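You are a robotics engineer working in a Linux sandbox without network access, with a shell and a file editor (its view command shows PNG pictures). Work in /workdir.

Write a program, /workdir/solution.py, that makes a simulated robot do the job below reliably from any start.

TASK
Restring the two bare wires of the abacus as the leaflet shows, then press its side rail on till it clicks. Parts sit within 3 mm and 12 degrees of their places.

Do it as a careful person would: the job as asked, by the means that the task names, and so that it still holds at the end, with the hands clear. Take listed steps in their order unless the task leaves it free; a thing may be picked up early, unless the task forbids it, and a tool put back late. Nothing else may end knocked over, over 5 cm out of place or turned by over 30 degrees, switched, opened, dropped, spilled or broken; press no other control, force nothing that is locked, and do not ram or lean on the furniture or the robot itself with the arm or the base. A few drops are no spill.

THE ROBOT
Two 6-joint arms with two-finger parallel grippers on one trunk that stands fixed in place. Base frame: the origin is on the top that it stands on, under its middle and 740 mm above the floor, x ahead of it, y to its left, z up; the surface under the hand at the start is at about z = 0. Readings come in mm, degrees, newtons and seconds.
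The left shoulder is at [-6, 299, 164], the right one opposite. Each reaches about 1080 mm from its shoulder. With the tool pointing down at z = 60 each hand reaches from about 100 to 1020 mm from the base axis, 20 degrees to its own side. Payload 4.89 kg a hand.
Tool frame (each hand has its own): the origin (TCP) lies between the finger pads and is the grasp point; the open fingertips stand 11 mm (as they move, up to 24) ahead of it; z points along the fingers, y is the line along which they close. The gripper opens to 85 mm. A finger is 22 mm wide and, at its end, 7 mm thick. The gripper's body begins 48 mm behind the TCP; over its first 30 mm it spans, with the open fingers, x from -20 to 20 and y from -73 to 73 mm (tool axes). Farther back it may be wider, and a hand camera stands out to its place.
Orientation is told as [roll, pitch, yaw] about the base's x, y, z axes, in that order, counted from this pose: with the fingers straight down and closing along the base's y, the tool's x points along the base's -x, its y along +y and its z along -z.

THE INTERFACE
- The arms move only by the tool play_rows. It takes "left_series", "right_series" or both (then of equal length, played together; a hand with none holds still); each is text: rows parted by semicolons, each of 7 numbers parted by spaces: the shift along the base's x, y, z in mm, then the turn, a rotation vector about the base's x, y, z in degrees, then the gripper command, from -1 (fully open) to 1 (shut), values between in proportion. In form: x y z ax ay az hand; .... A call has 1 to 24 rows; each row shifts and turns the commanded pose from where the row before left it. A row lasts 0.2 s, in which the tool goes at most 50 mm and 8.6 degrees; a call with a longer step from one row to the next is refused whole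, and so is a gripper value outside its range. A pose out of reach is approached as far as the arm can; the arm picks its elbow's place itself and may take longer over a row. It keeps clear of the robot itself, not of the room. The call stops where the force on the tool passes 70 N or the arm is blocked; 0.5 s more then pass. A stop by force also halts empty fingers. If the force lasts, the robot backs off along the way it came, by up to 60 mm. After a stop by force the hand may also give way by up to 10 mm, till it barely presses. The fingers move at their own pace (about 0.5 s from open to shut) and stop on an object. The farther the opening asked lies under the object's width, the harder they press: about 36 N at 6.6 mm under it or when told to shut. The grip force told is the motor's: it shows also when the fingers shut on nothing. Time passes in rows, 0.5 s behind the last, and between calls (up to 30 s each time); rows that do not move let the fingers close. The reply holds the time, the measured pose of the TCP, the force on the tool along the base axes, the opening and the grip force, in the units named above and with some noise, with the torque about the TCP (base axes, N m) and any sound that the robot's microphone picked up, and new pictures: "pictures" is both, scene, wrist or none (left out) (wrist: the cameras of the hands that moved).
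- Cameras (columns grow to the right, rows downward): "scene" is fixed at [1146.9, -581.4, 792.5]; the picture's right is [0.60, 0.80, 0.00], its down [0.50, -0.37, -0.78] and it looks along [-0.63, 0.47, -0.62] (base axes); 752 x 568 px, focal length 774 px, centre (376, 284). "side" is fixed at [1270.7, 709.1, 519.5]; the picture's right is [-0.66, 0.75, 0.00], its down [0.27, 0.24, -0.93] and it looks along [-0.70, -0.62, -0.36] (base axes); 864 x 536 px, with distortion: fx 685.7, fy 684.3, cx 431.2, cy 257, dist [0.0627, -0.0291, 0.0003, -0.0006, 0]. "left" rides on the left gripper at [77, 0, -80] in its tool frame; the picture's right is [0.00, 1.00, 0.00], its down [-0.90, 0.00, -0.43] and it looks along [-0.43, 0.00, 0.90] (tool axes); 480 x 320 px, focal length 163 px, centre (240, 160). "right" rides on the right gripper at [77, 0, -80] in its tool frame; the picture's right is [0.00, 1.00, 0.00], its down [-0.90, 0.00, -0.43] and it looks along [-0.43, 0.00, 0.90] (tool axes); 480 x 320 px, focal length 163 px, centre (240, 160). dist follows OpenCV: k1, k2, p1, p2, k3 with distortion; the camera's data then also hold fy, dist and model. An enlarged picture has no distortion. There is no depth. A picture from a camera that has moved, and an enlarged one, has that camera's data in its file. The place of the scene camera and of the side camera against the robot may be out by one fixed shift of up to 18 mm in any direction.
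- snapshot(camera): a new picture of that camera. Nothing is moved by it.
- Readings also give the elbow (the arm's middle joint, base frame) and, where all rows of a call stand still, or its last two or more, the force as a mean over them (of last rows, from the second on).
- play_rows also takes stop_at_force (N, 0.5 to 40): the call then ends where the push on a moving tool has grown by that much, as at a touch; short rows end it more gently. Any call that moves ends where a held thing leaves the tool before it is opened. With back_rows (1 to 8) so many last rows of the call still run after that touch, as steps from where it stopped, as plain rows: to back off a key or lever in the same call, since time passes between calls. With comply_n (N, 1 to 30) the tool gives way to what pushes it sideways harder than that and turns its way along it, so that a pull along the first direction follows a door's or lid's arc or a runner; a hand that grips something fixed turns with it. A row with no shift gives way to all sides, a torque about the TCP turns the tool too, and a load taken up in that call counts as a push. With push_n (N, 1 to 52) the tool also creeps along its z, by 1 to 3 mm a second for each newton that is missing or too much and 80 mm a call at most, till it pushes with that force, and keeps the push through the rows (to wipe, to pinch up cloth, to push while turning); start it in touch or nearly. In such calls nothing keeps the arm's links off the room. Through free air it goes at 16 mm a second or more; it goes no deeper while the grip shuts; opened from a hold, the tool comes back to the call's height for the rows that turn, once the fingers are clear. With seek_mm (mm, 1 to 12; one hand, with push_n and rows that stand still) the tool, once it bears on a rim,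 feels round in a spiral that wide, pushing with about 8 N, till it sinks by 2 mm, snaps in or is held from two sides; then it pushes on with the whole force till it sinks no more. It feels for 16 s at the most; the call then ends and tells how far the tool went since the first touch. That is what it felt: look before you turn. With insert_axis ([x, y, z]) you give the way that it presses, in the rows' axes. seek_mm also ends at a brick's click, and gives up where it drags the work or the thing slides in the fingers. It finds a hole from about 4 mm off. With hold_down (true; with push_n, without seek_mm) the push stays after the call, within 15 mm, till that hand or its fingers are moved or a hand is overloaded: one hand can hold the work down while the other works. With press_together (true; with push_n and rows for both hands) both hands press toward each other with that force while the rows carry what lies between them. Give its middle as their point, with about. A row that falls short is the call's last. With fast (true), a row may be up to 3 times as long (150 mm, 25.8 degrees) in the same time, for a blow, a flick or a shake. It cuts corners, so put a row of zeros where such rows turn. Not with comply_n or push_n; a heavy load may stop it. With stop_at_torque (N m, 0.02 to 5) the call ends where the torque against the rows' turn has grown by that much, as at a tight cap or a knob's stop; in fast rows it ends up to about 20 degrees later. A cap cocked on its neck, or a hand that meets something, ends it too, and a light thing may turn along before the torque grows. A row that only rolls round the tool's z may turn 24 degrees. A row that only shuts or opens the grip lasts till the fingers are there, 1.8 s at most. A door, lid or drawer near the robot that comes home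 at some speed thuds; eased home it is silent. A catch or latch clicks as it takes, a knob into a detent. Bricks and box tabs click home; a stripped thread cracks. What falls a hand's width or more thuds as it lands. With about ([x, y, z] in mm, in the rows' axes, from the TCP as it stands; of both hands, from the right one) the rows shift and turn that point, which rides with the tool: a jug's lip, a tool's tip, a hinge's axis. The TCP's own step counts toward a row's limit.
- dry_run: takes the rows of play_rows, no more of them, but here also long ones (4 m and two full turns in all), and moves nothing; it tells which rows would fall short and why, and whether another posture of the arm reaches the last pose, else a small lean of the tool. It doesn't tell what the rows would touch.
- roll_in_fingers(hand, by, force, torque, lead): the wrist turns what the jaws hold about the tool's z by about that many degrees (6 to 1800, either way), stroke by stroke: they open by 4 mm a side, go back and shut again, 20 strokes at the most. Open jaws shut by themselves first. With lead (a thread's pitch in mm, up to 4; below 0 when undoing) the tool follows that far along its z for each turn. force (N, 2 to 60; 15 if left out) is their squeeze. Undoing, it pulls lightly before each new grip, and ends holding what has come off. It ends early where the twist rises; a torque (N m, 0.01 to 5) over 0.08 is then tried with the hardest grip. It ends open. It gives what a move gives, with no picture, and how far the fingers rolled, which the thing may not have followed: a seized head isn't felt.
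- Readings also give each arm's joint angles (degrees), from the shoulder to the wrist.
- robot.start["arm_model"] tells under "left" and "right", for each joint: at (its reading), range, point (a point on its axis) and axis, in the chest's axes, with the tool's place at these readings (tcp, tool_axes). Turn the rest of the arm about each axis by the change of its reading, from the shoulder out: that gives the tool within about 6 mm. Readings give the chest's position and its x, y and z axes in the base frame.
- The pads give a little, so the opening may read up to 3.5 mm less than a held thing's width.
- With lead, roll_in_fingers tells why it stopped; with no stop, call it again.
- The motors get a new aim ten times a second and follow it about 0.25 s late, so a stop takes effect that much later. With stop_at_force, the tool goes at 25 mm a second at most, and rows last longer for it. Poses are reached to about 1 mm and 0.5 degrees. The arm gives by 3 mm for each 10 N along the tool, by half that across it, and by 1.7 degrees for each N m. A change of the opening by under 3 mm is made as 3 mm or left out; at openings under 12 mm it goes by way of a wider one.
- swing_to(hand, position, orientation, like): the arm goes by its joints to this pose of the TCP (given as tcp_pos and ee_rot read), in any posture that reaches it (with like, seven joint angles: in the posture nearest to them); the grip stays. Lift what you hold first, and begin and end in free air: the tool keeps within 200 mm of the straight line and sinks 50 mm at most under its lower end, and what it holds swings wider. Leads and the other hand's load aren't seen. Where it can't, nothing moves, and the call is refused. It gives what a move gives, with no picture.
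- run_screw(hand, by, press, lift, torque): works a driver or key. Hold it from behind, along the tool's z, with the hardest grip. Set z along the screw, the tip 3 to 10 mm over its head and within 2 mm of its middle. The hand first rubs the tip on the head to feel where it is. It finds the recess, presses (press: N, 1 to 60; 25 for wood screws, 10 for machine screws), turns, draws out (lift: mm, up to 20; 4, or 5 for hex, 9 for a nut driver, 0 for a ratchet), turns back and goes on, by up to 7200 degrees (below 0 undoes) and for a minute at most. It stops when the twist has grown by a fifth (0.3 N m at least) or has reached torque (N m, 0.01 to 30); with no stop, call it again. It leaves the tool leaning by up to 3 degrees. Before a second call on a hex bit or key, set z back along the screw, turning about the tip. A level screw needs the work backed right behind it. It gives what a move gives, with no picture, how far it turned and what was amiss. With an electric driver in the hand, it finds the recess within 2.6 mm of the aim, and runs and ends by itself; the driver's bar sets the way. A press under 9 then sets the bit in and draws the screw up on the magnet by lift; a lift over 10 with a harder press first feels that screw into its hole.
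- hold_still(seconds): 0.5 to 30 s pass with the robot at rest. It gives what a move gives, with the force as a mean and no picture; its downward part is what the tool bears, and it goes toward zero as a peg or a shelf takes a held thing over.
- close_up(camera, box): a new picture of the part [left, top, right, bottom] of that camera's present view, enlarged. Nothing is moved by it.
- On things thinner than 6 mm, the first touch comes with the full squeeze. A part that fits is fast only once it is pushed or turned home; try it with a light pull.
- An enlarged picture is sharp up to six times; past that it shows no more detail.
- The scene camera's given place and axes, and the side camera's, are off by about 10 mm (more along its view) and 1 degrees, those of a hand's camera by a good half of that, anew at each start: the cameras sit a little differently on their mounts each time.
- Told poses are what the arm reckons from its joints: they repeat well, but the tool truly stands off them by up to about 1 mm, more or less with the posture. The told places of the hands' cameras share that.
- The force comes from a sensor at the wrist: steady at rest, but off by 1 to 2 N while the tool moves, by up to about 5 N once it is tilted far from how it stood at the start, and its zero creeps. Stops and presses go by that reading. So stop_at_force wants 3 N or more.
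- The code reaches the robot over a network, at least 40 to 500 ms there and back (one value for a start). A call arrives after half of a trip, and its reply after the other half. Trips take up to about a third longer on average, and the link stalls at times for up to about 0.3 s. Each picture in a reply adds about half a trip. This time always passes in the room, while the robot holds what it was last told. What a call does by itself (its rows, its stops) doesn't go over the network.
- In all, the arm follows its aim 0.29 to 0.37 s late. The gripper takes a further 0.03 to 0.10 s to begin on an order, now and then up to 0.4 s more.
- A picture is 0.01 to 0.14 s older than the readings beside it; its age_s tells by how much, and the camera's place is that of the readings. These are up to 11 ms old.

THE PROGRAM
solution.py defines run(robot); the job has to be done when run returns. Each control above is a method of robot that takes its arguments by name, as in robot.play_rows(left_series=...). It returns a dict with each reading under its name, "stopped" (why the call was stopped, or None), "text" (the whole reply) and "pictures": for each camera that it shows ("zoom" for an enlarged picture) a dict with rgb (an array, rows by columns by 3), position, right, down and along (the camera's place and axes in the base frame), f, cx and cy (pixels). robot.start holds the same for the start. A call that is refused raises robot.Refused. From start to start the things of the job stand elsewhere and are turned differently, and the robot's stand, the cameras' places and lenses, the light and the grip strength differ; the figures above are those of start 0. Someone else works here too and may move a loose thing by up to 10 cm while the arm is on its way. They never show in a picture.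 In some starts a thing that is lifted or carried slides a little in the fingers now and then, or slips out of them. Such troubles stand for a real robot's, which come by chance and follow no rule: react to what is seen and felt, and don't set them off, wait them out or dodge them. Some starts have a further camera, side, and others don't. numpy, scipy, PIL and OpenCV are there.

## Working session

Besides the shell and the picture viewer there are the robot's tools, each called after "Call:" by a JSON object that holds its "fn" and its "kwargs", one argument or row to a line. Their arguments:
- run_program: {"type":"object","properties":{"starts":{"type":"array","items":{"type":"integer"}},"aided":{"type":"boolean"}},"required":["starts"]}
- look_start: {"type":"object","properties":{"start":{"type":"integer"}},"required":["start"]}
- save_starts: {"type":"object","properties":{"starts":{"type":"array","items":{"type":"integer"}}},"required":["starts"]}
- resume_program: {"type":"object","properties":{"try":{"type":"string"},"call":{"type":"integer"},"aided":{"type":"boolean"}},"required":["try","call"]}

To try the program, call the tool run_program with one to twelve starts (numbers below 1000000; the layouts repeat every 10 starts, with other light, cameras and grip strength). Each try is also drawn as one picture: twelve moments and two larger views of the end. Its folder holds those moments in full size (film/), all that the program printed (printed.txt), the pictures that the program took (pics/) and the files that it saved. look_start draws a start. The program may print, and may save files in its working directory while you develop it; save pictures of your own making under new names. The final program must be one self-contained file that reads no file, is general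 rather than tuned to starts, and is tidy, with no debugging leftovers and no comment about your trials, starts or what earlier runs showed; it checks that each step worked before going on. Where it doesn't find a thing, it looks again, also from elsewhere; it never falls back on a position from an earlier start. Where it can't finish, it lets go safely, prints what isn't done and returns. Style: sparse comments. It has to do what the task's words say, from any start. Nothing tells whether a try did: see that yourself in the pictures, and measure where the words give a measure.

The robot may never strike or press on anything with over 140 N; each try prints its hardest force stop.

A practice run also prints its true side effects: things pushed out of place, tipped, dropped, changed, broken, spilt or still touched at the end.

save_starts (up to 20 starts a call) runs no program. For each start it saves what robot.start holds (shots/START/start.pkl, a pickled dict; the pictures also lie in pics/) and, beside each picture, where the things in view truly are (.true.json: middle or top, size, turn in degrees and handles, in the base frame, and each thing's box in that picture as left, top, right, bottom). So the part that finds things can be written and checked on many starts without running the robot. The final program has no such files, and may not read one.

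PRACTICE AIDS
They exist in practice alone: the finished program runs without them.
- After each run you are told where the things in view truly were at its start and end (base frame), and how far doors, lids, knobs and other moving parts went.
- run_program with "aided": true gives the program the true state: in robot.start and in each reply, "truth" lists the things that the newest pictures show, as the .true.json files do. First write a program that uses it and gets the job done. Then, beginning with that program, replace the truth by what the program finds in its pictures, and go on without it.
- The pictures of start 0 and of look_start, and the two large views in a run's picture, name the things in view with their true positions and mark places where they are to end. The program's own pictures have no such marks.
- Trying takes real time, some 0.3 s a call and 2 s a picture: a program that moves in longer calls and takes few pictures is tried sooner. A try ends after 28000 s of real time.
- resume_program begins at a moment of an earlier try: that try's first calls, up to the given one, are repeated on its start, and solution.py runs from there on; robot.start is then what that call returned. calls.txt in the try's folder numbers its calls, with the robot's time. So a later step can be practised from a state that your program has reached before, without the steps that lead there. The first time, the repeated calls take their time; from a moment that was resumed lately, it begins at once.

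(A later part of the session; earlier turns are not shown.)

```bash
cd /workdir && cat src/60_job.py
```

```text
# The leaflet's beads from the bottom up, by wire; wires are counted from the middle one.
PATTERN = {0: ["light"] * 4 + ["dark"] * 2 + ["light"] * 4, 1: ["light", "dark", "dark", "light"]}
# Viewpoints: over the table as (x, y, yaw, pitch), over the bare wires as (x, y, z, yaw, pitch).
SURVEY = ((660, 110, 0, 0), (530, 60, 0, 0), (430, 60, -25, 25), (430, 260, 20, 25), (530, 270, 0, 0))
GAUGE = ((0, 0, 290, 0, 0), (10, 10, 240, 70, 0), (10, -10, 240, -70, 0), (-10, 0, 240, 0, -20), (0, 0, 230, 0, 0))
WIRE_AIMS = (0.7, 0.7, 2.7, -1.3, 4.2, -2.8)


class Setback(Exception):
    """A step did not work out; the job looks at the table anew and tries again."""


class Load:
    """A held thing: its half sizes and, in the tool's axes, its centre, its axes and where a rail's plates face."""

    def __init__(self, half, centre, axes, plates=None):
        self.half, self.centre, self.axes, self.plates = half, centre, axes, plates


class Job:
    def __init__(self, robot):
        self.robot = robot
        self.hands = [Hand(robot, name) for name in ("left", "right")]
        self.hand = self.hands[0]
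        self.scene = self.planner = self.load = self.rail_on_frame = None
        self.frames = {}
        self.frame_yaws = np.arange(-180, 180, 6)
        self.calibrated = set()
        self.misses = []
        self.surveys = 0
        self.clicked = False

    # Moving

    def go(self, pos, axes=None, opening=None):
        arrived = self.hand.move(pos, axes, opening, step=25 if self.load else 40)
        self.check_load()
        if not arrived:
            raise Setback("the arm did not get there (%s)" % self.hand.stopped)

    def check_load(self):
        if self.load and self.hand.width < self.hand.opening + 1.5:
            self.load = None
            raise Setback("a part slipped out of the fingers")

    def rise(self):
        if self.hand.pos[2] < HOVER - 5:
            self.hand.move(at_height(self.hand.pos, HOVER))

    def approach(self, pos, axes, opening=None):
        """Comes down on the pose from above, unless the hand is over it already."""
        hand = self.hand
        if norm((pos - hand.pos)[:2]) > 12 or not hand.holds(axes):
            self.rise()
            self.go(at_height(pos, max(HOVER, pos[2])), axes, opening)
        if norm(pos - hand.pos) > 2:
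            self.go(pos, axes, opening)

    def settle(self, point, target, axes=None):
        """Brings a point that rides with the tool to the target, as closely as the arm can."""
        hand = self.hand
        for _ in range(6):
            self.go(target - (hand.axes if axes is None else axes) @ point, axes)
            twist = 0 if axes is None else rotvec_of(hand.axes @ axes.T)[2]
            if norm((target - hand.pos - hand.axes @ point) * [0.7, 1, 0.2]) < 0.35 and abs(twist) < 0.15:
                break

    def park(self):
        self.rise()
        self.go(PARKING[self.hand.name], tool_axes(0))

    def other(self, hand):
        return self.hands[hand is self.hands[0]]

    def use(self, hand):
        """Makes this the working hand, once the other one is parked."""
        self.hand = self.other(hand)
        if norm(self.hand.pos - PARKING[self.hand.name]) > 20:
            self.park()
        self.hand = hand

    def hand_costs(self):
        return {hand: 0.0 if hand is self.hand else 0.6 for hand in self.hands}

    def use_for_frame(self):
        """Takes the hand that best reaches over the frame; gives the frame's pose as that hand reckons it."""
        pose = place(self.scene.frame, (0, 0, HOVER)), tool_axes(facing(self.scene.frame))
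        costs = self.hand_costs()
        self.use(min(costs, key=lambda hand: 5 * costs[hand] + self.planner.arm_cost(hand, *pose)))
        return self.frames.get(self.hand, self.scene.frame)

    def grip(self, pos, width):
        """Advances the open fingers to pos and shuts them on a thing of this width."""
        hand, way = self.hand, unit(pos - self.hand.pos)
        if not hand.move(pos, step=3, stop_at_force=4):
            if (pos - hand.pos) @ way > 3:
                raise Setback("a finger met something")
            hand.move(hand.pos - 1.2 * way)
        hand.move(opening=width - 9)
        print("  grip", (hand.pos - pos).round(1), hand.width, hand.force)  # DEBUG
        if not width - 3.5 < hand.width < width + 5.5:
            hand.move(opening=width + 9)
            raise Setback("the grip missed")

    def set_down(self):
        """Lays what the hand holds flat on an empty part of the table; gives its place."""
        hand, load = self.hand, self.load
        self.robot.tag = "lay"
        up = load.axes[:, 2] * -np.sign(load.axes[2, 2])
        lean = tool_axes(0, np.clip(math.degrees(math.atan2(up[0], -up[2])), -35, 35))
        self.rise()
        choice = self.planner.free_spot(hand, load.centre, lean, load.half, self.misses)
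        if choice:
            self.misses.append(choice[2])
            self.approach(choice[2] + 18 * UP, choice[3])
            self.misses.pop()
        hand.move(at_height(hand.pos, load.half[2] - (hand.axes @ load.centre)[2] - 1), step=1.5, stop_at_force=3)
        print("  lay", (hand.axes @ up).round(2), (hand.pos + hand.axes @ load.centre).round(1))  # DEBUG
        hand.move(hand.pos + UP)
        self.let_go(BEAD_OPENING + 6)
        place = hand.pos + hand.axes @ load.centre
        self.rise()
        return place

    def let_go(self, opening):
        self.hand.move(opening=opening)
        self.load = None

    # Looking

    def survey(self):
        self.robot.tag = "survey"
        views, shift = [], vec(-15, -20, 10) * (self.surveys % 3)
        self.surveys += 1
        for hand in sorted(self.hands, key=lambda hand: hand is not self.hand):
            self.use(hand)
            self.rise()
            side, own = np.sign(hand.base[1]), []
            for x, y, yaw, pitch in SURVEY:
                self.go((vec(x, y, 330) + shift) * [1, side, 1], tool_axes(side * yaw, pitch), 85)
                own += hand.look_around()
            if hand not in self.calibrated:
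                hand.mount, matches = calibrate(own)
                if matches > 100:
                    self.calibrated.add(hand)
            views += own
        scene = Scene(views, next(iter(self.frames.values()), None), self.frame_yaws)
        print("survey", scene.frame, round(scene.frame_score, 2), scene.rail, round(scene.rail_score, 2), [(b.colour[0], *b.centre[:2].astype(int).tolist(), round(float(b.doubt))) for b in scene.beads if b.doubt < 20])  # DEBUG
        if scene.frame_score < 0.3:
            raise Setback("the abacus is not to be seen")
        for bead in scene.beads:
            bead.doubt += sum(15 for spot in self.misses if norm((spot - bead.centre)[:2]) < 15)
        self.scene, self.planner = scene, Planner(scene, self.hands)

    def gauge_frame(self):
        """The frame's pose as the present hand reckons it; measuring it also refines that hand's camera mount."""
        hand, frame, views = self.hand, self.scene.frame * [1, 1, 0, 1], []
        if hand in self.frames:
            return self.frames[hand]
        self.robot.tag = "gauge"
        self.rise()
        middle, yaw = on_wires(frame, [0.5], 0)[0], facing(frame)
        for *offset, turned, pitch in GAUGE:
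            self.go(middle + spin(yaw) @ offset, tool_axes(yaw + turned, pitch))
            views.append(hand.look_at(at_height(middle, 160), 160))

        def outlines(p):
            for view in views:
                view.correct(p[:6])
            return [stack_outline(view, p[6:]) for view in views]

        def fit(mount, slack, reaches):
            spread = [0.3 * slack] * 3 + [2.5 * slack] * 3 + [5, 5, 0.15, 3]
            return fit_outline(outlines, [*mount, *frame], spread, reaches)

        p, shares = max(fit(hand.mount, 1, (14, 8, 4, 2, 2)), fit(np.zeros(6), 3, (30, 20, 14, 8, 4, 2, 2)),
                        key=lambda fitted: fitted[1].mean())
        print("gauge", hand.name, (p[:6] - hand.mount).round(2), p[6:].round(2), shares.round(2))  # DEBUG
        if shares.mean() < 0.55:
            self.frames.clear()
            raise Setback("the abacus is not where it was")
        hand.mount, self.frames[hand] = p[:6], p[6:]
        self.frame_yaws = p[9] + np.arange(-60, 61, 6)
        self.robot.log.append(("note", {"hand": hand.name, "mount": p[:6], "frame": p[6:]}, {"pictures": {}}, "note"))  # DEBUG
        return self.frames[hand]

    def sight_frame(self, point, span, wires):
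        """Updates the frame's pose from a picture of the stacks and of these wires' tips."""
        frame, view = self.frames[self.hand], self.hand.look_at(point, span)
        frame, shares = fit_outline(lambda p: [stack_outline(view, p), wire_outline(view, p, wires)],
                                    frame, (2, 2, 0.05, 0.2), (8, 4, 2, 2))
        print("  wires", (frame - self.frames[self.hand]).round(2), shares.round(2))  # DEBUG
        if shares[0] < 0.35:
            self.frames.clear()
            raise Setback("the abacus is not where it was")
        self.frames[self.hand] = frame
        return frame

    # Beads

    def sight_bead(self, bead, views):
        """Takes a further picture of the bead and updates its pose; tells whether it is there."""
        view = self.hand.look_at(bead.centre, 100)
        views.append(view)
        centre, axis, share = locate_bead(views, bead.colour, bead.centre)
        print("  raw", centre.round(1), "tilt %.0f" % angle_between(axis * np.sign(axis[2]), UP))  # DEBUG
        level = self.scene.bead_level(centre)
        leaning, lying = (fit_bead([view], bead.colour, *pose, (2, 2, 0.1, 1, 1), ALL_ROUND)
                          for pose in ((centre, axis), (view.on_level(view.project(centre), level), UP)))
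        if len(views) == 1:
            flat = abs(axis[2]) > 0.77
        else:
            flat = (abs(axis[2]) > 0.9 or lying[2] > leaning[2]) and abs(level - centre[2]) < 5
        bead.centre, _, last_share = lying if flat else leaning
        bead.axis = UP if flat else axis
        print("  sight", bead.colour, bead.centre.round(1), "tilt %.0f share %.2f last %.2f" % (angle_between(bead.axis * np.sign(bead.axis[2]), UP), share, last_share))  # DEBUG
        return share > 0.45 or last_share > 0.65

    def reach_bead(self, bead, pos, axes):
        """Looks at the bead from high and from low above it; gives the pose to grip it in, or None."""
        views, choice = [], None
        for above in (HOVER - pos[2], 45):
            self.approach(pos + above * UP, axes, BEAD_OPENING)
            if not self.sight_bead(bead, views):
                return None
            choice = self.planner.bead_grasp([bead], {self.hand: 0}, axes)
            if choice:
                pos, axes = choice[2:]
        return choice and (pos, axes)

    def pick_bead(self, colour):
        """Takes the handiest bead of this colour; tells whether it lay flat."""
        while True:
            choice = self.planner.bead_grasp([b for b in self.scene.beads if b.colour == colour], self.hand_costs())
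            if choice is None:
                raise Setback("no %s bead is within reach" % colour)
            hand, bead = choice[:2]
            self.use(hand)
            self.gauge_frame()
            self.robot.tag = "pick"
            self.scene.beads.remove(bead)
            self.misses.append(bead.centre)
            pose = self.reach_bead(*choice[1:])
            if pose:
                break
            if bead.doubt < 5:
                raise Setback("a bead is not where it was")
        pos, axes = pose
        print("  plan", hand.name, round(split_axes(axes)[0]), split_axes(axes)[1].round(), ((bead.centre - pos) @ axes).round(1))  # DEBUG
        self.approach(pos + 45 * UP, axes)
        self.grip(pos, 2 * BEAD_RADIUS)
        self.misses.pop()
        self.load = Load(vec(BEAD_RADIUS, BEAD_RADIUS, BEAD_HALF), (bead.centre - hand.pos) @ hand.axes * [1, 0, 1],
                         hand.axes.T @ upright(bead.axis).T)
        self.rise()
        return bead.axis is UP

    def sight_held_bead(self, colour):
        hand, load = self.hand, self.load
        guess = hand.pos + hand.axes @ load.centre
        view = hand.look_at(guess, 60)
        shifts = grid(np.arange(-9, 9.1, 0.6), [-0.6, 0, 0.6], [0]) @ hand.axes.T
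        found = search_bead([view], colour, guess + shifts, [hand.axes @ load.axes[:, 2]], HELD_ARC)
        found, _, share = fit_bead([view], colour, *found, (2, 2, 0.3, 2, 2), HELD_ARC)
        print("  held", ((found - guess) @ hand.axes).round(2), round(share, 2), hand.width)  # DEBUG
        if share < 0.4:
            raise Setback("the bead does not show in the fingers")
        load.centre = (found - hand.pos) @ hand.axes

    def thread(self, colour, wire):
        """Lowers the held bead over the wire's tip and lets it slide down."""
        hand, load, frame = self.hand, self.load, self.frames[self.hand]
        self.robot.tag = "thread"
        axes = threading_axes(frame, load.axes[:, 2])
        side = np.sign((hand.pos - frame[:3]) @ spin(frame[3])[:, 1])
        self.go(place(frame, (WIRE_PITCH * wire, 70 * side, HOVER)), axes)
        for aim in WIRE_AIMS:
            self.go(on_wires(frame, [wire], WIRE_TOP + 24)[0] - axes @ load.centre)
            frame = self.sight_frame(on_wires(frame, [wire], WIRE_TOP - 8)[0], 130, range(wire - 1, wire + 2))
            self.sight_held_bead(colour)
            self.settle(load.centre + (aim, 0, 0), on_wires(frame, [wire], WIRE_TOP + 10)[0])
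            start = hand.pos  # DEBUG
            print("  settled", (hand.pos + hand.axes @ load.centre - place(frame, (WIRE_PITCH * wire, -aim, WIRE_TOP + 10))).round(2))  # DEBUG
            through = hand.move(hand.pos - 20 * UP, step=1.25, stop_at_force=6)
            print("  insert", through, (hand.pos - start).round(2), hand.force, hand.width)  # DEBUG
            self.check_load()
            if through:
                return self.let_go(BEAD_OPENING - 1)
            self.go(hand.pos + 12 * UP)
        raise Setback("a bead did not go over its wire")

    def string_bead(self, wire, level):
        colour = PATTERN[wire][level]
        for _ in range(3):
            if self.pick_bead(colour):
                return self.thread(colour, wire)
            self.scene.beads.append(Bead(colour, at_height(self.set_down(), BEAD_HALF), 0))
        raise Setback("a bead does not lie flat")

    def bead_is_strung(self, wire, level):
        self.use_for_frame()
        frame = self.gauge_frame()
        self.robot.tag = "count"
        self.rise()
        centre, yaw = on_wires(frame, [wire], FIRST_BEAD + BEAD_PITCH * level)[0], facing(frame)
        self.go(at_height(centre, HOVER - 10) - spin(yaw) @ vec(80, 0, 0), tool_axes(yaw, -15), 50)
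        view = self.hand.look_at(centre, 140)
        share = fit_bead([view], PATTERN[wire][level], centre, UP, (0.5, 0.7, 1, 1, 1), UPPER_ARC)[2]
        print("  count", round(share, 2))  # DEBUG
        return share > 0.45

    # Rail

    def sight_rail(self, centre, length, yaw):
        """Looks at both ends of the rail from both sides; gives its pose and the share of it that shows."""
        hand, views = self.hand, []
        pos, tool = lookout(centre, yaw)
        self.rise()
        for way in sorted((tool[:, 1], -tool[:, 1]), key=lambda way: way @ (centre - hand.pos)):
            hand.move(self.planner.vantage(hand, pos, tool, way), tool, 85)
            views += [(hand.look_at(centre + end * PLATE_AT * length, 120), end) for end in (-1, 1)]
        centre, axes, share = locate_rail(views, centre, length)
        print("  rail", centre.round(1), Rotation.from_matrix(axes).as_euler("xyz", degrees=True).round(1), round(share, 2))  # DEBUG
        return centre, axes, share

    def rail_load(self, centre, axes):
        hand = self.hand
        half = rail_faces(axes, -hand.axes[:, 2])[1]
        return Load(half, (centre - hand.pos) @ hand.axes * [1, 0, 1], np.diag([1.0, -1.0, -1.0]), axes[:, 2] @ hand.axes)

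    def plan_rail_grasp(self, centre, axes, hands, present=None):
        """A way to take the rail; where there is none, the rail is drawn into the open for the next try."""
        choice = self.planner.rail_grasp(centre, axes, hands, present)
        if choice:
            return choice
        shift, choice = self.planner.rail_drag(centre, axes[:, 0], self.hand_costs())
        if choice and self.scene.rail_score > 0.55 and not self.rail_on_frame:
            hand, _, pos, tool = choice
            self.use(hand)
            self.robot.tag = "drag"
            self.approach(pos + 18 * UP, tool, DRAG_OPENING)
            hand.move(pos - 24 * UP, step=1.5, stop_at_force=3)
            print("  drag", hand.name, round(split_axes(tool)[0]), split_axes(tool)[1].round(), shift.round(), (hand.pos - pos).round(1), hand.force)  # DEBUG
            if hand.stopped:
                hand.move(hand.pos - 1.5 * UP)
                print("  preload", (hand.pos - pos).round(1), hand.force)  # DEBUG
                hand.move(hand.pos + shift, step=1.5, stop_at_force=9)
                print("  dragged", (hand.pos - pos).round(1), hand.force, hand.stopped)  # DEBUG
            self.rise()
        raise Setback("the fingers had no room round the rail")

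    def pick_rail(self):
        if self.rail_on_frame:
            centre, axes = self.rail_on_frame
            self.frames.setdefault(self.hand, self.scene.frame)
        elif self.scene.rail_score > 0.35:
            centre, axes = at_height(self.scene.rail, 20), spin(self.scene.rail[3])
            choice = self.plan_rail_grasp(centre, axes, self.hand_costs())
            self.use(choice[0])
            self.gauge_frame()
            self.robot.tag = "rail"
            centre, axes, share = self.sight_rail(centre, axes[:, 0], split_axes(choice[3])[0])
            if share < 0.5:
                raise Setback("the rail is not where it was")
        else:
            raise Setback("the rail is not to be seen")
        hand = self.hand
        pos, tool = self.plan_rail_grasp(centre, axes, {hand: 0}, hand.axes)[2:]
        print("  plan", hand.name, round(split_axes(tool)[0]), split_axes(tool)[1].round(), ((centre - pos) @ tool).round(1))  # DEBUG
        self.approach(pos + 35 * UP, tool, rail_width(axes) + RAIL_PLAY)
        end = np.sign(tool[:, 0] @ axes[:, 0])
        marks = marks_in([(hand.look_at(centre + end * 105 * axes[:, 0], 90), end)], centre, axes)
        print("  close", fit_rail(marks, centre, axes, (2, 2, 1, 1, 0.3, 0.3))[2])  # DEBUG
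        if fit_rail(marks, centre, axes, (2, 2, 1, 1, 0.3, 0.3))[2] < 0.4:
            raise Setback("the rail is not where it was")
        load = self.rail_load(centre, axes)
        self.grip(pos, 2 * load.half[1])
        self.load, self.rail_on_frame = self.rail_load(centre, axes), None
        self.go(at_height(hand.pos, HOVER + 20))
        if hand.width > 2 * load.half[1] + 0.45:
            raise Setback("the rail sits askew in the fingers")

    def pass_rail(self):
        """Hands the rail to the other hand, which takes it by the next pair of faces."""
        giver, taker, load = self.hand, self.other(self.hand), self.load
        self.robot.tag = "pass"
        poses = self.planner.handover(giver, taker, load)
        if poses is None:
            raise Setback("the hands cannot meet to turn the rail")
        self.go(*poses[0])
        (planned, _), (pos, tool) = poses
        pos, width = pos + giver.pos - planned, 2 * load.half[2]
        plates = giver.axes @ load.plates
        axes = np.column_stack([giver.axes[:, 0], np.cross(plates, giver.axes[:, 0]), plates])
        self.hand, self.load, leaving, holding = taker, None, taker, giver
        try:
            for back in (150, 35):
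                self.go(pos - back * tool[:, 2], tool, width + 2 * RAIL_PLAY)
            self.grip(pos, width)
            load, leaving, holding = self.rail_load(giver.pos + giver.axes @ load.centre, axes), giver, taker
        finally:
            self.hand = leaving
            leaving.move(opening=45)
            leaving.move(leaving.pos - 120 * leaving.axes[:, 2])
            leaving.move(PARKING[leaving.name], tool_axes(0))
            self.hand, self.load = holding, load
        self.check_load()

    def sight_held_rail(self):
        """Updates how the rail lies in the jaws."""
        hand, load = self.hand, self.load
        centre, axes = hand.pos + hand.axes @ load.centre, hand.axes @ load.axes
        view = hand.look_at(centre + axes @ vec(PLATE_AT, 0, RAIL_HALF[2]), 110)
        centre, axes, share = locate_held_rail(view, centre, axes, hand.pos + 18 * hand.axes[:, 2])
        print("  held", ((centre - hand.pos) @ hand.axes - load.centre).round(2), rotvec_of(load.axes.T @ hand.axes.T @ axes).round(2), share.round(2), hand.width)  # DEBUG
        if share < 0.45:
            raise Setback("the rail does not show in the fingers")
        load.centre, load.axes = (centre - hand.pos) @ hand.axes, hand.axes.T @ axes

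    def lay_rail_on(self):
        """Carries the rail, plates up, over the frame and lowers it over the pegs."""
        self.pick_rail()
        while self.load.plates[2] > -0.7:
            self.pass_rail()
        hand, load, depth = self.hand, self.load, self.load.centre[2]
        frame = self.frames.setdefault(hand, self.scene.frame)
        self.robot.tag = "seat"
        way = math.copysign(1, wrap(split_axes(hand.axes)[0] - facing(frame)))

        def level():
            return spin(facing(frame) - 90 * way) @ load.axes.T

        side = np.sign((hand.pos - frame[:3]) @ spin(frame[3])[:, 1])
        self.approach(place(frame, (0, 45 * side, RAIL_SEAT + 45)) - level() @ load.centre, level())
        frame = self.sight_frame(place(frame, (0, 0, 160)) + 45 * level()[:, 0], 170, range(-3, 4))
        for nudge in ((0, 0), (0, 0), (1.2, 0), (-1.2, 0), (0, 1.2), (0, -1.2)):
            self.go(place(frame, (0, 0, RAIL_SEAT + 30)) - level() @ load.centre, level())
            self.sight_held_rail()
            self.settle(load.centre, place(frame, (*nudge, RAIL_SEAT + 18)), level())
            print("  settled", (hand.pos + hand.axes @ load.centre - place(frame, (*nudge, RAIL_SEAT + 18))).round(2), rotvec_of(hand.axes @ level().T).round(2))  # DEBUG
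            hand.move(hand.pos - 23 * UP, step=1, stop_at_force=7)
            self.listen()
            self.check_load()
            print("  lowered", round(hand.pos[2] - depth - frame[2] - RAIL_SEAT, 1), hand.force, hand.heard, bool(hand.stopped))  # DEBUG
            if hand.pos[2] - max(depth, load.centre[2]) < frame[2] + RAIL_SEAT + 6:
                return self.let_go(2 * RAIL_HALF[1] + 2 * RAIL_PLAY)
        raise Setback("the rail did not go over its pegs")

    def rail_is_on(self):
        frame = self.use_for_frame()
        self.robot.tag = "railcheck"
        seat, length = place(frame, (0, 0, RAIL_SEAT)), spin(frame[3])[:, 0]
        yaw = facing(frame) + math.copysign(90, split_axes(self.hand.axes)[0] - facing(frame))
        centre, axes, share = self.sight_rail(seat, length, yaw)
        self.rail_on_frame = (centre, axes) if share > 0.6 else None
        misses = norm(centre - seat + np.outer([-PLATE_AT, PLATE_AT], axes[:, 0] - length))
        print("  rail on", misses.round(1))  # DEBUG
        return share > 0.5 and axes[2, 2] > 0.99 and misses.max() < 4.5

    def listen(self):
        self.clicked |= any(sound in self.hand.heard for sound in ("snap", "click"))

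    def press_rail(self):
        """Presses on the rail with the shut fingers, harder and harder till it clicks."""
        frame = self.use_for_frame()
        hand = self.hand
        self.robot.tag = "press"
        for along in (0, -60, 60):
            spot = place(frame, (along, 0, RAIL_SEAT + RAIL_HALF[2] + finger_tip(0)))
            self.approach(spot + 12 * UP, tool_axes(facing(frame)), 0)
            hand.move(spot - 4 * UP, step=1, stop_at_force=4)
            print("  touch", (hand.pos - spot).round(1), hand.force, hand.heard)  # DEBUG
            if not hand.stopped:
                raise Setback("the rail is not under the fingers")
            self.listen()
            for force in (12, 22, 32, 42, 52):
                if not self.clicked:
                    hand.play([np.zeros(6)] * 7, push_n=force)
                    print("  push", force, (hand.pos - spot).round(1), hand.force, hand.heard)  # DEBUG
                    self.listen()
            self.rise()
            if self.clicked:
                break

    def rail_is_home(self):
        return self.clicked and self.rail_is_on()

    # The whole job

    def persist(self, step, check, *arguments):
        """Does the step till the check confirms it, looking the table over anew after each setback."""
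        fresh = self.scene is not None
        print("STEP", step.__name__[:3], *arguments)  # DEBUG
        for attempt in range(10):
            try:
                if self.load:
                    self.set_down()
                if not fresh:
                    self.survey()
                if attempt and check(*arguments):
                    return True
                step(*arguments)
                if check(*arguments):
                    return True
                print("Trying again: the step does not show as done")
            except (Setback, self.robot.Refused) as setback:
                print("Trying again:", setback)
            fresh = False
        return False

    def withdraw(self):
        """Puts away what the hand still holds and takes the hand out of the way."""
        for _ in range(3):
            try:
                if self.load:
                    self.set_down()
                return self.park()
            except (Setback, self.robot.Refused) as setback:
                print("Trying again:", setback)

    def steps(self):
        for wire, colours in PATTERN.items():
            for level, colour in enumerate(colours):
                name = "%s bead %d of bare wire %d" % (colour, level + 1, wire + 1)
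                yield name, self.string_bead, self.bead_is_strung, wire, level
        yield "laying the rail on", self.lay_rail_on, self.rail_is_on
        yield "pressing the rail home", self.press_rail, self.rail_is_home


def run(robot):
    job = Job(robot)
    left = list(job.steps())
    left = left[RESUME:]  # DEBUG
    while left and job.persist(*left[0][1:]):
        left.pop(0)
    job.withdraw()
    print("Not done: " + "; ".join(step[0] for step in left) if left else "The abacus is strung and its rail is on.")
RESUME = 0  # DEBUG
```

```bash
cd /workdir && cat src/10_geom.py src/15_hand.py src/20_edges.py src/30_beads.py src/35_frame.py
```

```text
"""Restrings the two bare wires of the abacus and presses its side rail on.

Lengths are in mm and angles in degrees, in the base frame unless said otherwise.
"""
import itertools
import math

import cv2
import numpy as np
from scipy import ndimage
from scipy.optimize import least_squares
from scipy.spatial.transform import Rotation

UP = np.array([0.0, 0.0, 1.0])
TOOL_DOWN = np.diag([-1.0, 1.0, -1.0])
CAMERA_AT = np.array([77.0, 0.0, -80.0])
CAMERA_FOCUS = 163.0
CAMERA_AXES = np.array([[0.0, -0.9023, -0.4311], [1.0, 0.0, 0.0], [0.0, -0.4311, 0.9023]])


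def vec(*values):
    return np.array(values, float)


def unit(v):
    return v / np.maximum(np.linalg.norm(v, axis=-1, keepdims=True), 1e-9)


def norm(v):
    return np.linalg.norm(v, axis=-1)


def turn(rotvec):
    return cv2.Rodrigues(np.radians(np.asarray(rotvec, float)))[0]


def rotvec_of(matrix):
    return Rotation.from_matrix(matrix).as_rotvec(degrees=True)


def spin(yaw):
    return turn(UP * yaw)


def tool_axes(yaw, pitch=0.0):
    return spin(yaw) @ turn([0, pitch, 0]) @ TOOL_DOWN


def heading(v):
    return math.degrees(math.atan2(v[1], v[0]))


def wrap(angle, period=360.0):
    return (angle + period / 2) % period - period / 2


def angle_between(a, b):
    return math.degrees(math.acos(np.clip(unit(a) @ unit(b), -1, 1)))


def upright(axis):
    """The least turn that makes the axis vertical."""
    axis = axis if axis[2] >= 0 else -axis
    return turn(unit(np.cross(axis, UP)) * angle_between(axis, UP))


def grid(*ranges):
    return np.stack(np.meshgrid(*ranges, indexing="ij"), -1).reshape(-1, len(ranges)).astype(float)


class View:
    """A picture with its camera; mount corrects the camera's told turn and place."""

    def __init__(self, picture, mount=None):
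        self.rgb = np.asarray(picture["rgb"], np.float32)
        self.f = float(picture["f"])
        self.centre = vec(picture["cx"], picture["cy"])
        self.told_pos = np.asarray(picture["position"], float)
        axes = np.column_stack([picture["right"], picture["down"], picture["along"]])
        self.told_axes = Rotation.from_matrix(axes).as_matrix()
        self.correct(np.zeros(6) if mount is None else mount)

    def correct(self, mount):
        self.axes = self.told_axes @ turn(mount[:3])
        self.pos = self.told_pos + self.told_axes @ mount[3:]

    def project(self, points):
        local = (np.asarray(points, float) - self.pos) @ self.axes
        return self.centre - 0.5 + self.f * local[..., :2] / np.maximum(local[..., 2:], 1e-3)

    def rays(self, pixels):
        flat = (np.asarray(pixels, float) + 0.5 - self.centre) / self.f
        return unit(np.concatenate([flat, np.ones_like(flat[..., :1])], -1) @ self.axes.T)

    def on_level(self, pixels, z):
        rays = self.rays(pixels)
        return self.pos + rays * ((z - self.pos[2]) / np.minimum(rays[..., 2:], -1e-3))

    def sample(self, pixels, image=None):
        """Picture values at the pixels, NaN outside the picture."""
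        image = self.rgb if image is None else image
        flat = np.clip(pixels.reshape(-1, 2), -9, 9999).astype(np.float32)
        flat = np.pad(flat, ((0, -len(flat) % 1024), (0, 0))).reshape(-1, 1024, 2)
        values = cv2.remap(image, flat, None, cv2.INTER_LINEAR, borderValue=(np.nan,) * 4)
        values = values.reshape((-1,) + image.shape[2:])[:pixels.size // 2]
        return values.reshape(pixels.shape[:-1] + image.shape[2:])

    def colours(self, points, image=None):
        return self.sample(self.project(points), image)


def calibrate(views):
    """The hand camera's mount error, from features matched between its pictures, and how many matches agree."""
    sift = cv2.SIFT_create(contrastThreshold=0.015)
    found = []
    for view in views:
        grey = cv2.cvtColor(view.rgb, cv2.COLOR_RGB2GRAY) + 0.5 * (view.rgb[..., 2] - view.rgb[..., 0])
        grey = cv2.normalize(grey, None, 0, 255, cv2.NORM_MINMAX).astype(np.uint8)
        keys, descriptors = sift.detectAndCompute(grey, None)
        # OpenCV's SIFT reports its keypoints a quarter pixel too far right and down.
        found.append((np.array([k.pt for k in keys]) - 0.25, descriptors))
    pairs = []
    for i, j in itertools.combinations(range(len(views)), 2):
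        if min(len(found[i][0]), len(found[j][0])) < 3:
            continue
        matches = cv2.BFMatcher().knnMatch(found[i][1], found[j][1], k=2)
        good = [m for m, second in matches if m.distance < 0.75 * second.distance]
        if good and norm(views[i].told_pos - views[j].told_pos) > 20:
            pairs.append((views[i], views[j], found[i][0][[m.queryIdx for m in good]],
                          found[j][0][[m.trainIdx for m in good]]))

    def misses(mount):
        for view in views:
            view.correct(mount)
        out = []
        for a, b, pixels_a, pixels_b in pairs:
            base = unit(b.pos - a.pos)
            across_a, across_b = np.cross(base, a.rays(pixels_a)), np.cross(base, b.rays(pixels_b))
            gap = np.sum(across_a * b.rays(pixels_b), -1)
            out.append(a.f * gap / np.hypot(norm(across_a), norm(across_b)))
        return np.concatenate(out)

    def fit(scales):
        mount, prior = np.zeros(6), vec(0.1, 0.1, 0.1, 0.02, 0.02, 0.02)
        for scale in scales:
            mount = least_squares(lambda m: np.append(misses(m), m * prior), mount, loss="cauchy", f_scale=scale).x
        return mount, int(np.sum(np.abs(misses(mount)) < 0.4))

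    if not pairs:
        return np.zeros(6), 0
    return max(fit([2, 0.7, 0.25]), fit([0.25]), key=lambda fitted: fitted[1])
def split_axes(axes):
    """A tool orientation as its yaw and its lean from the vertical (a rotation vector)."""
    hinge = np.cross(-UP, axes[:, 2])
    lean = unit(hinge) * angle_between(-UP, axes[:, 2])
    return heading(-(turn(-lean) @ axes)[:, 0]), lean


def between_axes(first, last, share):
    """Goes round by way of yaw zero, so that the wrist stays clear of its ends."""
    (yaw_a, lean_a), (yaw_b, lean_b) = split_axes(first), split_axes(last)
    return turn(lean_a + share * (lean_b - lean_a)) @ tool_axes(yaw_a + share * (yaw_b - yaw_a))


class Hand:
    """One arm with its gripper and camera."""

    def __init__(self, robot, name):
        self.robot, self.name = robot, name
        self.model = {key: np.array(value, float) for key, value in robot.start["arm_model"][name].items()}
        self.chest = np.array(robot.start["chest position"], float)
        self.base = self.chest + self.model["point"][0]
        self.mount = np.zeros(6)
        self.opening = 85.0
        self.read(robot.start)

    def read(self, reply):
        self.pos = np.array(reply[self.name + "_tcp_pos"], float)
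        self.axes = Rotation.from_euler("xyz", reply[self.name + "_ee_rot"], degrees=True).as_matrix() @ TOOL_DOWN
        self.force = np.array(reply[self.name + "_ft_force"], float)  # DEBUG
        self.width = reply[self.name + "_width"]
        self.stopped = reply["stopped"]
        self.heard = " ".join(line for line in reply["text"].splitlines() if line.startswith("heard"))

    def play(self, steps, **options):
        rows = ["%.3f %.3f %.3f %.3f %.3f %.3f %.4f" % (*step, 1 - self.opening / 42.5) for step in steps]
        self.read(self.robot.play_rows(**{self.name + "_series": ";".join(rows)}, **options))

    def move(self, pos=None, axes=None, opening=None, step=40.0, **options):
        """Goes straight from the measured pose to the given one; tells whether it got there."""
        pos = self.pos if pos is None else np.array(pos, float)
        axes = self.axes if axes is None else axes
        self.opening = self.opening if opening is None else opening
        (yaw_a, lean_a), (yaw_b, lean_b) = split_axes(self.axes), split_axes(axes)
        shift = pos - self.pos
        count = math.ceil(max(1, norm(shift) / step, (abs(yaw_b - yaw_a) + norm(lean_b - lean_a)) / 8))
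        poses = [between_axes(self.axes, axes, k / count) for k in range(count + 1)]
        steps = [(*shift / count, *rotvec_of(b @ a.T)) for a, b in zip(poses, poses[1:])]
        for first in range(0, count, 24):
            self.play(steps[first:first + 24], **options)
            if self.stopped:
                return False
        return norm(self.pos - pos) < 6 and self.holds(axes)

    def holds(self, axes):
        return norm(rotvec_of(self.axes @ axes.T)) < 3

    def zoom(self, box):
        reply = self.robot.close_up(camera=self.name, box=[int(round(side)) for side in box])
        return View(reply["pictures"]["zoom"], self.mount)

    def look_around(self):
        """All that the camera sees beyond the fingers, in two halves."""
        return [self.zoom([left, 0, left + 279, 186]) for left in (0, 201)]

    def look_at(self, point, span):
        """An enlarged picture that is span wide at the point."""
        told = self.axes @ CAMERA_AXES
        local = (point - self.pos - self.axes @ CAMERA_AT - told @ self.mount[3:]) @ told @ turn(self.mount[:3])
        scale = CAMERA_FOCUS / max(local[2], 10)
        size = np.clip(scale * span, 81, 480) * vec(1, 2 / 3)
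        corner = np.clip(vec(240, 160) + scale * local[:2] - size / 2, 0, vec(480, 320) - size)
        return self.zoom([*corner, *(corner + size)])

    def chain(self, angles):
        """Joint points and axes, and the tool's place and axes, at these joint angles."""
        turned, shifted, points, axes = np.eye(3), self.chest, [], []
        for point, axis, change in zip(self.model["point"], self.model["axis"], angles - self.model["at"]):
            points.append(turned @ point + shifted)
            axes.append(turned @ axis)
            turned = turned @ turn(axis * change)
            shifted = points[-1] - turned @ point
        return np.array(points), np.array(axes), turned @ self.model["tcp"] + shifted, turned @ self.model["tool_axes"].T

    def posture(self, pos, axes):
        """The joint points and axes with which the tool reaches the pose, the elbow still bent, or None."""
        if abs(split_axes(axes)[0]) > 172:
            return None
        angles = self.model["at"].copy()
        _, _, first_pos, first_axes = self.chain(angles)
        for share in np.minimum(np.arange(1, 13) / 8, 1):
            points, joint_axes, at, at_axes = self.chain(angles)
            miss = np.append(first_pos + share * (pos - first_pos) - at,
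                             5 * rotvec_of(between_axes(first_axes, axes, share) @ at_axes.T))
            jacobian = np.hstack([np.radians(np.cross(joint_axes, at - points)), 5 * joint_axes])
            angles += np.linalg.solve(jacobian @ jacobian.T + 0.02 * np.eye(7), jacobian @ miss)
        low, high = self.model["range"].T
        margin = np.minimum(angles - low, high - angles)[high > low]
        return (points, joint_axes) if norm(miss) < 1 and margin.min() > 8 and abs(angles[3]) > 22 else None
def warmth(rgb):
    return np.log((rgb[..., 0] + 6) / (rgb[..., 2] + 6))


def redness(rgb):
    return np.log((rgb[..., 0] + 6) / (rgb[..., 1] + 6))


def brightness(rgb):
    return np.log(rgb.mean(-1) + 6)


def find_edges(view, points, normals, reach, cue):
    """Looks across an outline for its edge; cue scores the step from inner to outer colours."""
    pixels = view.project(points)
    across = unit(normals @ view.axes[:, :2])
    along = across[:, ::-1] * [1, -1]
    offsets = np.arange(-reach - 1.5, reach + 1.51, 0.5)
    spots = pixels[:, None, None] + offsets[:, None, None] * across[:, None, None]
    profile = view.sample(spots + np.arange(-1.5, 2)[:, None] * along[:, None, None]).mean(2)
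    profile = (profile[:, :-2] + 2 * profile[:, 1:-1] + profile[:, 2:]) / 4
    score = np.nan_to_num(cue(profile[:, :-2], profile[:, 2:]))
    offsets = offsets[2:-2]
    rows = np.arange(len(points))
    best = 1 + (score * np.exp(-0.4 * (offsets / reach) ** 2))[:, 1:-1].argmax(1)
    for _ in range(2):
        best = np.clip(best + score[rows[:, None], best[:, None] + [-1, 0, 1]].argmax(1) - 1, 1, len(offsets) - 2)
    before, peak, after = (score[rows, best + k] for k in (-1, 0, 1))
    shift = 0.25 * (after - before) / np.maximum(2 * peak - before - after, 1e-6)
    seen = np.isfinite(profile).all((1, 2))
    strength = np.where(seen & (peak >= before) & (peak >= after), np.maximum(peak, 0), 0)
    return pixels + (offsets[best] + np.clip(shift, -0.5, 0.5))[:, None] * across, across, strength, seen


def fit_outline(outlines, guess, spread, reaches, start=None):
    """Fits params so that outlines(params), a list of (view, points, normals, cue), lies on picture edges.

    Returns the params and, for each outline, the share of it that was found on an edge.
    """
    guess, spread = np.asarray(guess, float), np.asarray(spread, float)
    params = guess if start is None else start

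    def misses(p):
        return [np.sum((view.project(points) - edge[0]) * edge[1], 1)
                for (view, points, _, _), edge in zip(outlines(p), edges)]

    for reach in reaches:
        edges = [find_edges(view, points, normals, reach, cue) for view, points, normals, cue in outlines(params)]
        trust = np.minimum(np.concatenate([edge[2] for edge in edges]), 1)
        miss = np.concatenate(misses(params))
        slopes = np.column_stack([(np.concatenate(misses(params + nudge)) - miss) / 0.02
                                  for nudge in 0.02 * np.eye(len(params))])
        change = np.zeros(len(params))
        for scale in np.geomspace(reach, max(0.5, reach / 5), 10):
            weights = trust / (1 + ((miss + slopes @ change) / scale) ** 2) ** 1.5 / (2 + reach)
            change = np.linalg.solve(slopes.T * weights @ slopes + np.diag(spread ** -2),
                                     (guess - params) / spread ** 2 - slopes.T @ (weights * miss))
        params = params + change
    shares = [np.sum((np.abs(miss) < 1.2) & (strength > 0.2)) / max(seen.sum(), len(seen) / 3)
              for miss, (_, _, strength, seen) in zip(misses(params), edges)]
    return params, np.array(shares)


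def outline_strength(view, points, normals, cue, width=1.0):
    """The cue's mean over outlines, for many guesses at once (the last but one axis runs along an outline)."""
    pixels, across = view.project(points), width * unit(normals @ view.axes[:, :2])
    score = np.nan_to_num(cue(view.sample(pixels - across), view.sample(pixels + across)))
    return np.clip(score / 3, -0.3, 1).mean(-1)
BEAD_RADIUS, BEAD_HALF = 12.25, 6.05
ALL_ROUND, HELD_ARC = np.arange(0, 360, 5), np.r_[-48:49:3, 132:229:3]


def light_bead_cue(inner, outer):
    step = inner - outer
    return (step[..., 0] - step[..., 2]) / 12


def dark_bead_cue(inner, outer):
    return (brightness(outer) - brightness(inner) + 3 * (redness(inner) - redness(outer))) / 0.25


BEAD_CUES = {"light": light_bead_cue, "dark": dark_bead_cue}


def ring_around(view, centres, angles):
    """Directions square to the line of sight to each centre; angle 0 is upward in the room."""
    sight = unit(np.reshape(centres, (-1, 1, 3)) - view.pos)
    side = unit(np.cross(sight, UP + 0.01 * view.axes[:, 1]))
    angles = np.radians(angles)[:, None]
    return np.cos(angles) * np.cross(side, sight) + np.sin(angles) * side, sight


def bead_outline(view, centres, axis, angles, swell=0.0):
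    """Points on the silhouettes of beads, and their outward normals; blur makes them swell or shrink."""
    ring, sight = ring_around(view, centres, angles)
    centres, normals = np.reshape(centres, (-1, 1, 3)), ring
    for _ in range(2):
        flat = unit(normals - (normals @ axis)[..., None] * axis)
        rim = (BEAD_RADIUS - BEAD_HALF) * flat + (BEAD_HALF + swell) * normals
        sine = (np.sum(rim * normals, -1) / norm(centres - view.pos))[..., None]
        normals = ring * np.sqrt(1 - sine ** 2) - sine * sight
    return (centres + rim).reshape(-1, 3), normals.reshape(-1, 3)


def search_bead(views, colour, centres, axes, angles):
    """The centre and axis, out of those given, whose silhouette shows best in the views."""
    best = (-np.inf,)
    middle = centres.mean(0)
    for axis in axes:
        score = 0.05 * axis[2] ** 4
        for view in views:
            points, normals = bead_outline(view, middle, axis, angles)
            score = score + outline_strength(view, points + (centres - middle)[:, None], normals,
                                             BEAD_CUES[colour], 2.5) / len(views)
        if score.max() > best[0]:
            best = score.max(), centres[score.argmax()], axis
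    return best[1:]


def fit_bead(views, colour, centre, axis, spread, angles):
    """Refines a bead's centre and axis; also gives the least share of its outline that a view confirms."""
    hinges = np.linalg.svd(axis[None])[2][1:]

    def outlines(p):
        return [(view, *bead_outline(view, p[:3], turn(p[3:5] @ hinges) @ axis, angles, p[5]), BEAD_CUES[colour])
                for view in views]

    scale = views[-1].f / norm(centre - views[-1].pos)
    p, shares = fit_outline(outlines, [*centre, 0, 0, 0], [*spread, 0.05 * scale], (1.7 * scale, 6, 4, 2, 2))
    return p[:3], turn(p[3:5] @ hinges) @ axis, shares.min()


def locate_bead(views, colour, guess):
    """A loose bead's centre, axis and share, from a first view with the bead near guess and any further views."""
    axes = [UP] + [spin(yaw) @ turn([0, tilt, 0]) @ UP for tilt in (30, 50, 70, 90) for yaw in range(0, 360, 24)]
    angles, steps = np.arange(0, 360, 10), np.arange(-15, 16, 1.5)
    centre, axis = search_bead(views[:1], colour, guess + grid(steps, steps, [0]), axes, angles)
    if len(views) > 1:
        sight = (views[0].pos - centre) / (views[0].pos - centre)[2]
        shifts = grid([-1, 0, 1], [-1, 0, 1], np.arange(4, 40, 1.5) - centre[2]) @ np.vstack([np.eye(2, 3), sight])
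        centre, axis = search_bead(views, colour, centre + shifts, axes, angles)
    return fit_bead(views, colour, centre, axis, (3, 3, 3, 12, 12), ALL_ROUND)
WIRE_PITCH, WIRE_RADIUS, WIRE_TOP = 31.0, 1.45, 179.7
FULL_WIRES = (-3, -2, -1, 2, 3)
FIRST_BEAD, BEAD_PITCH, TOP_BEAD = 36.7, 11.9, 145.3
UPPER_ARC = np.r_[-92:-19:6, 20:93:6]


def place(pose, points):
    """Base coordinates of points given in the axes of a thing that stands at pose (x, y, z, yaw)."""
    return np.asarray(points, float) @ spin(pose[3]).T + pose[:3]


def on_wires(frame, wires, z):
    return place(frame, [(WIRE_PITCH * wire, 0, z) for wire in wires])


def facing(frame):
    """The tool's yaw with which the fingers close along the frame and the camera is on the robot's side."""
    return wrap(frame[3] - 90, 180)


def wire_cue(inner, outer):
    return (outer[..., 2] - inner[..., 2]) / 12


def stack_outline(view, frame):
    return (view, *bead_outline(view, on_wires(frame, FULL_WIRES, TOP_BEAD), UP, UPPER_ARC), light_bead_cue)


def wire_outline(view, frame, wires):
    """The sides and the tips of the wires' upper ends."""
    tips = on_wires(frame, wires, WIRE_TOP - WIRE_RADIUS)
    normals, _ = ring_around(view, tips, np.r_[[-90] * 8, [90] * 8, -40:41:16])
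    drop = np.r_[2:18:2, 2:18:2, [0] * 6][:, None]
    points = tips[:, None] - drop * UP + WIRE_RADIUS * normals
    return view, points.reshape(-1, 3), normals.reshape(-1, 3), wire_cue
```

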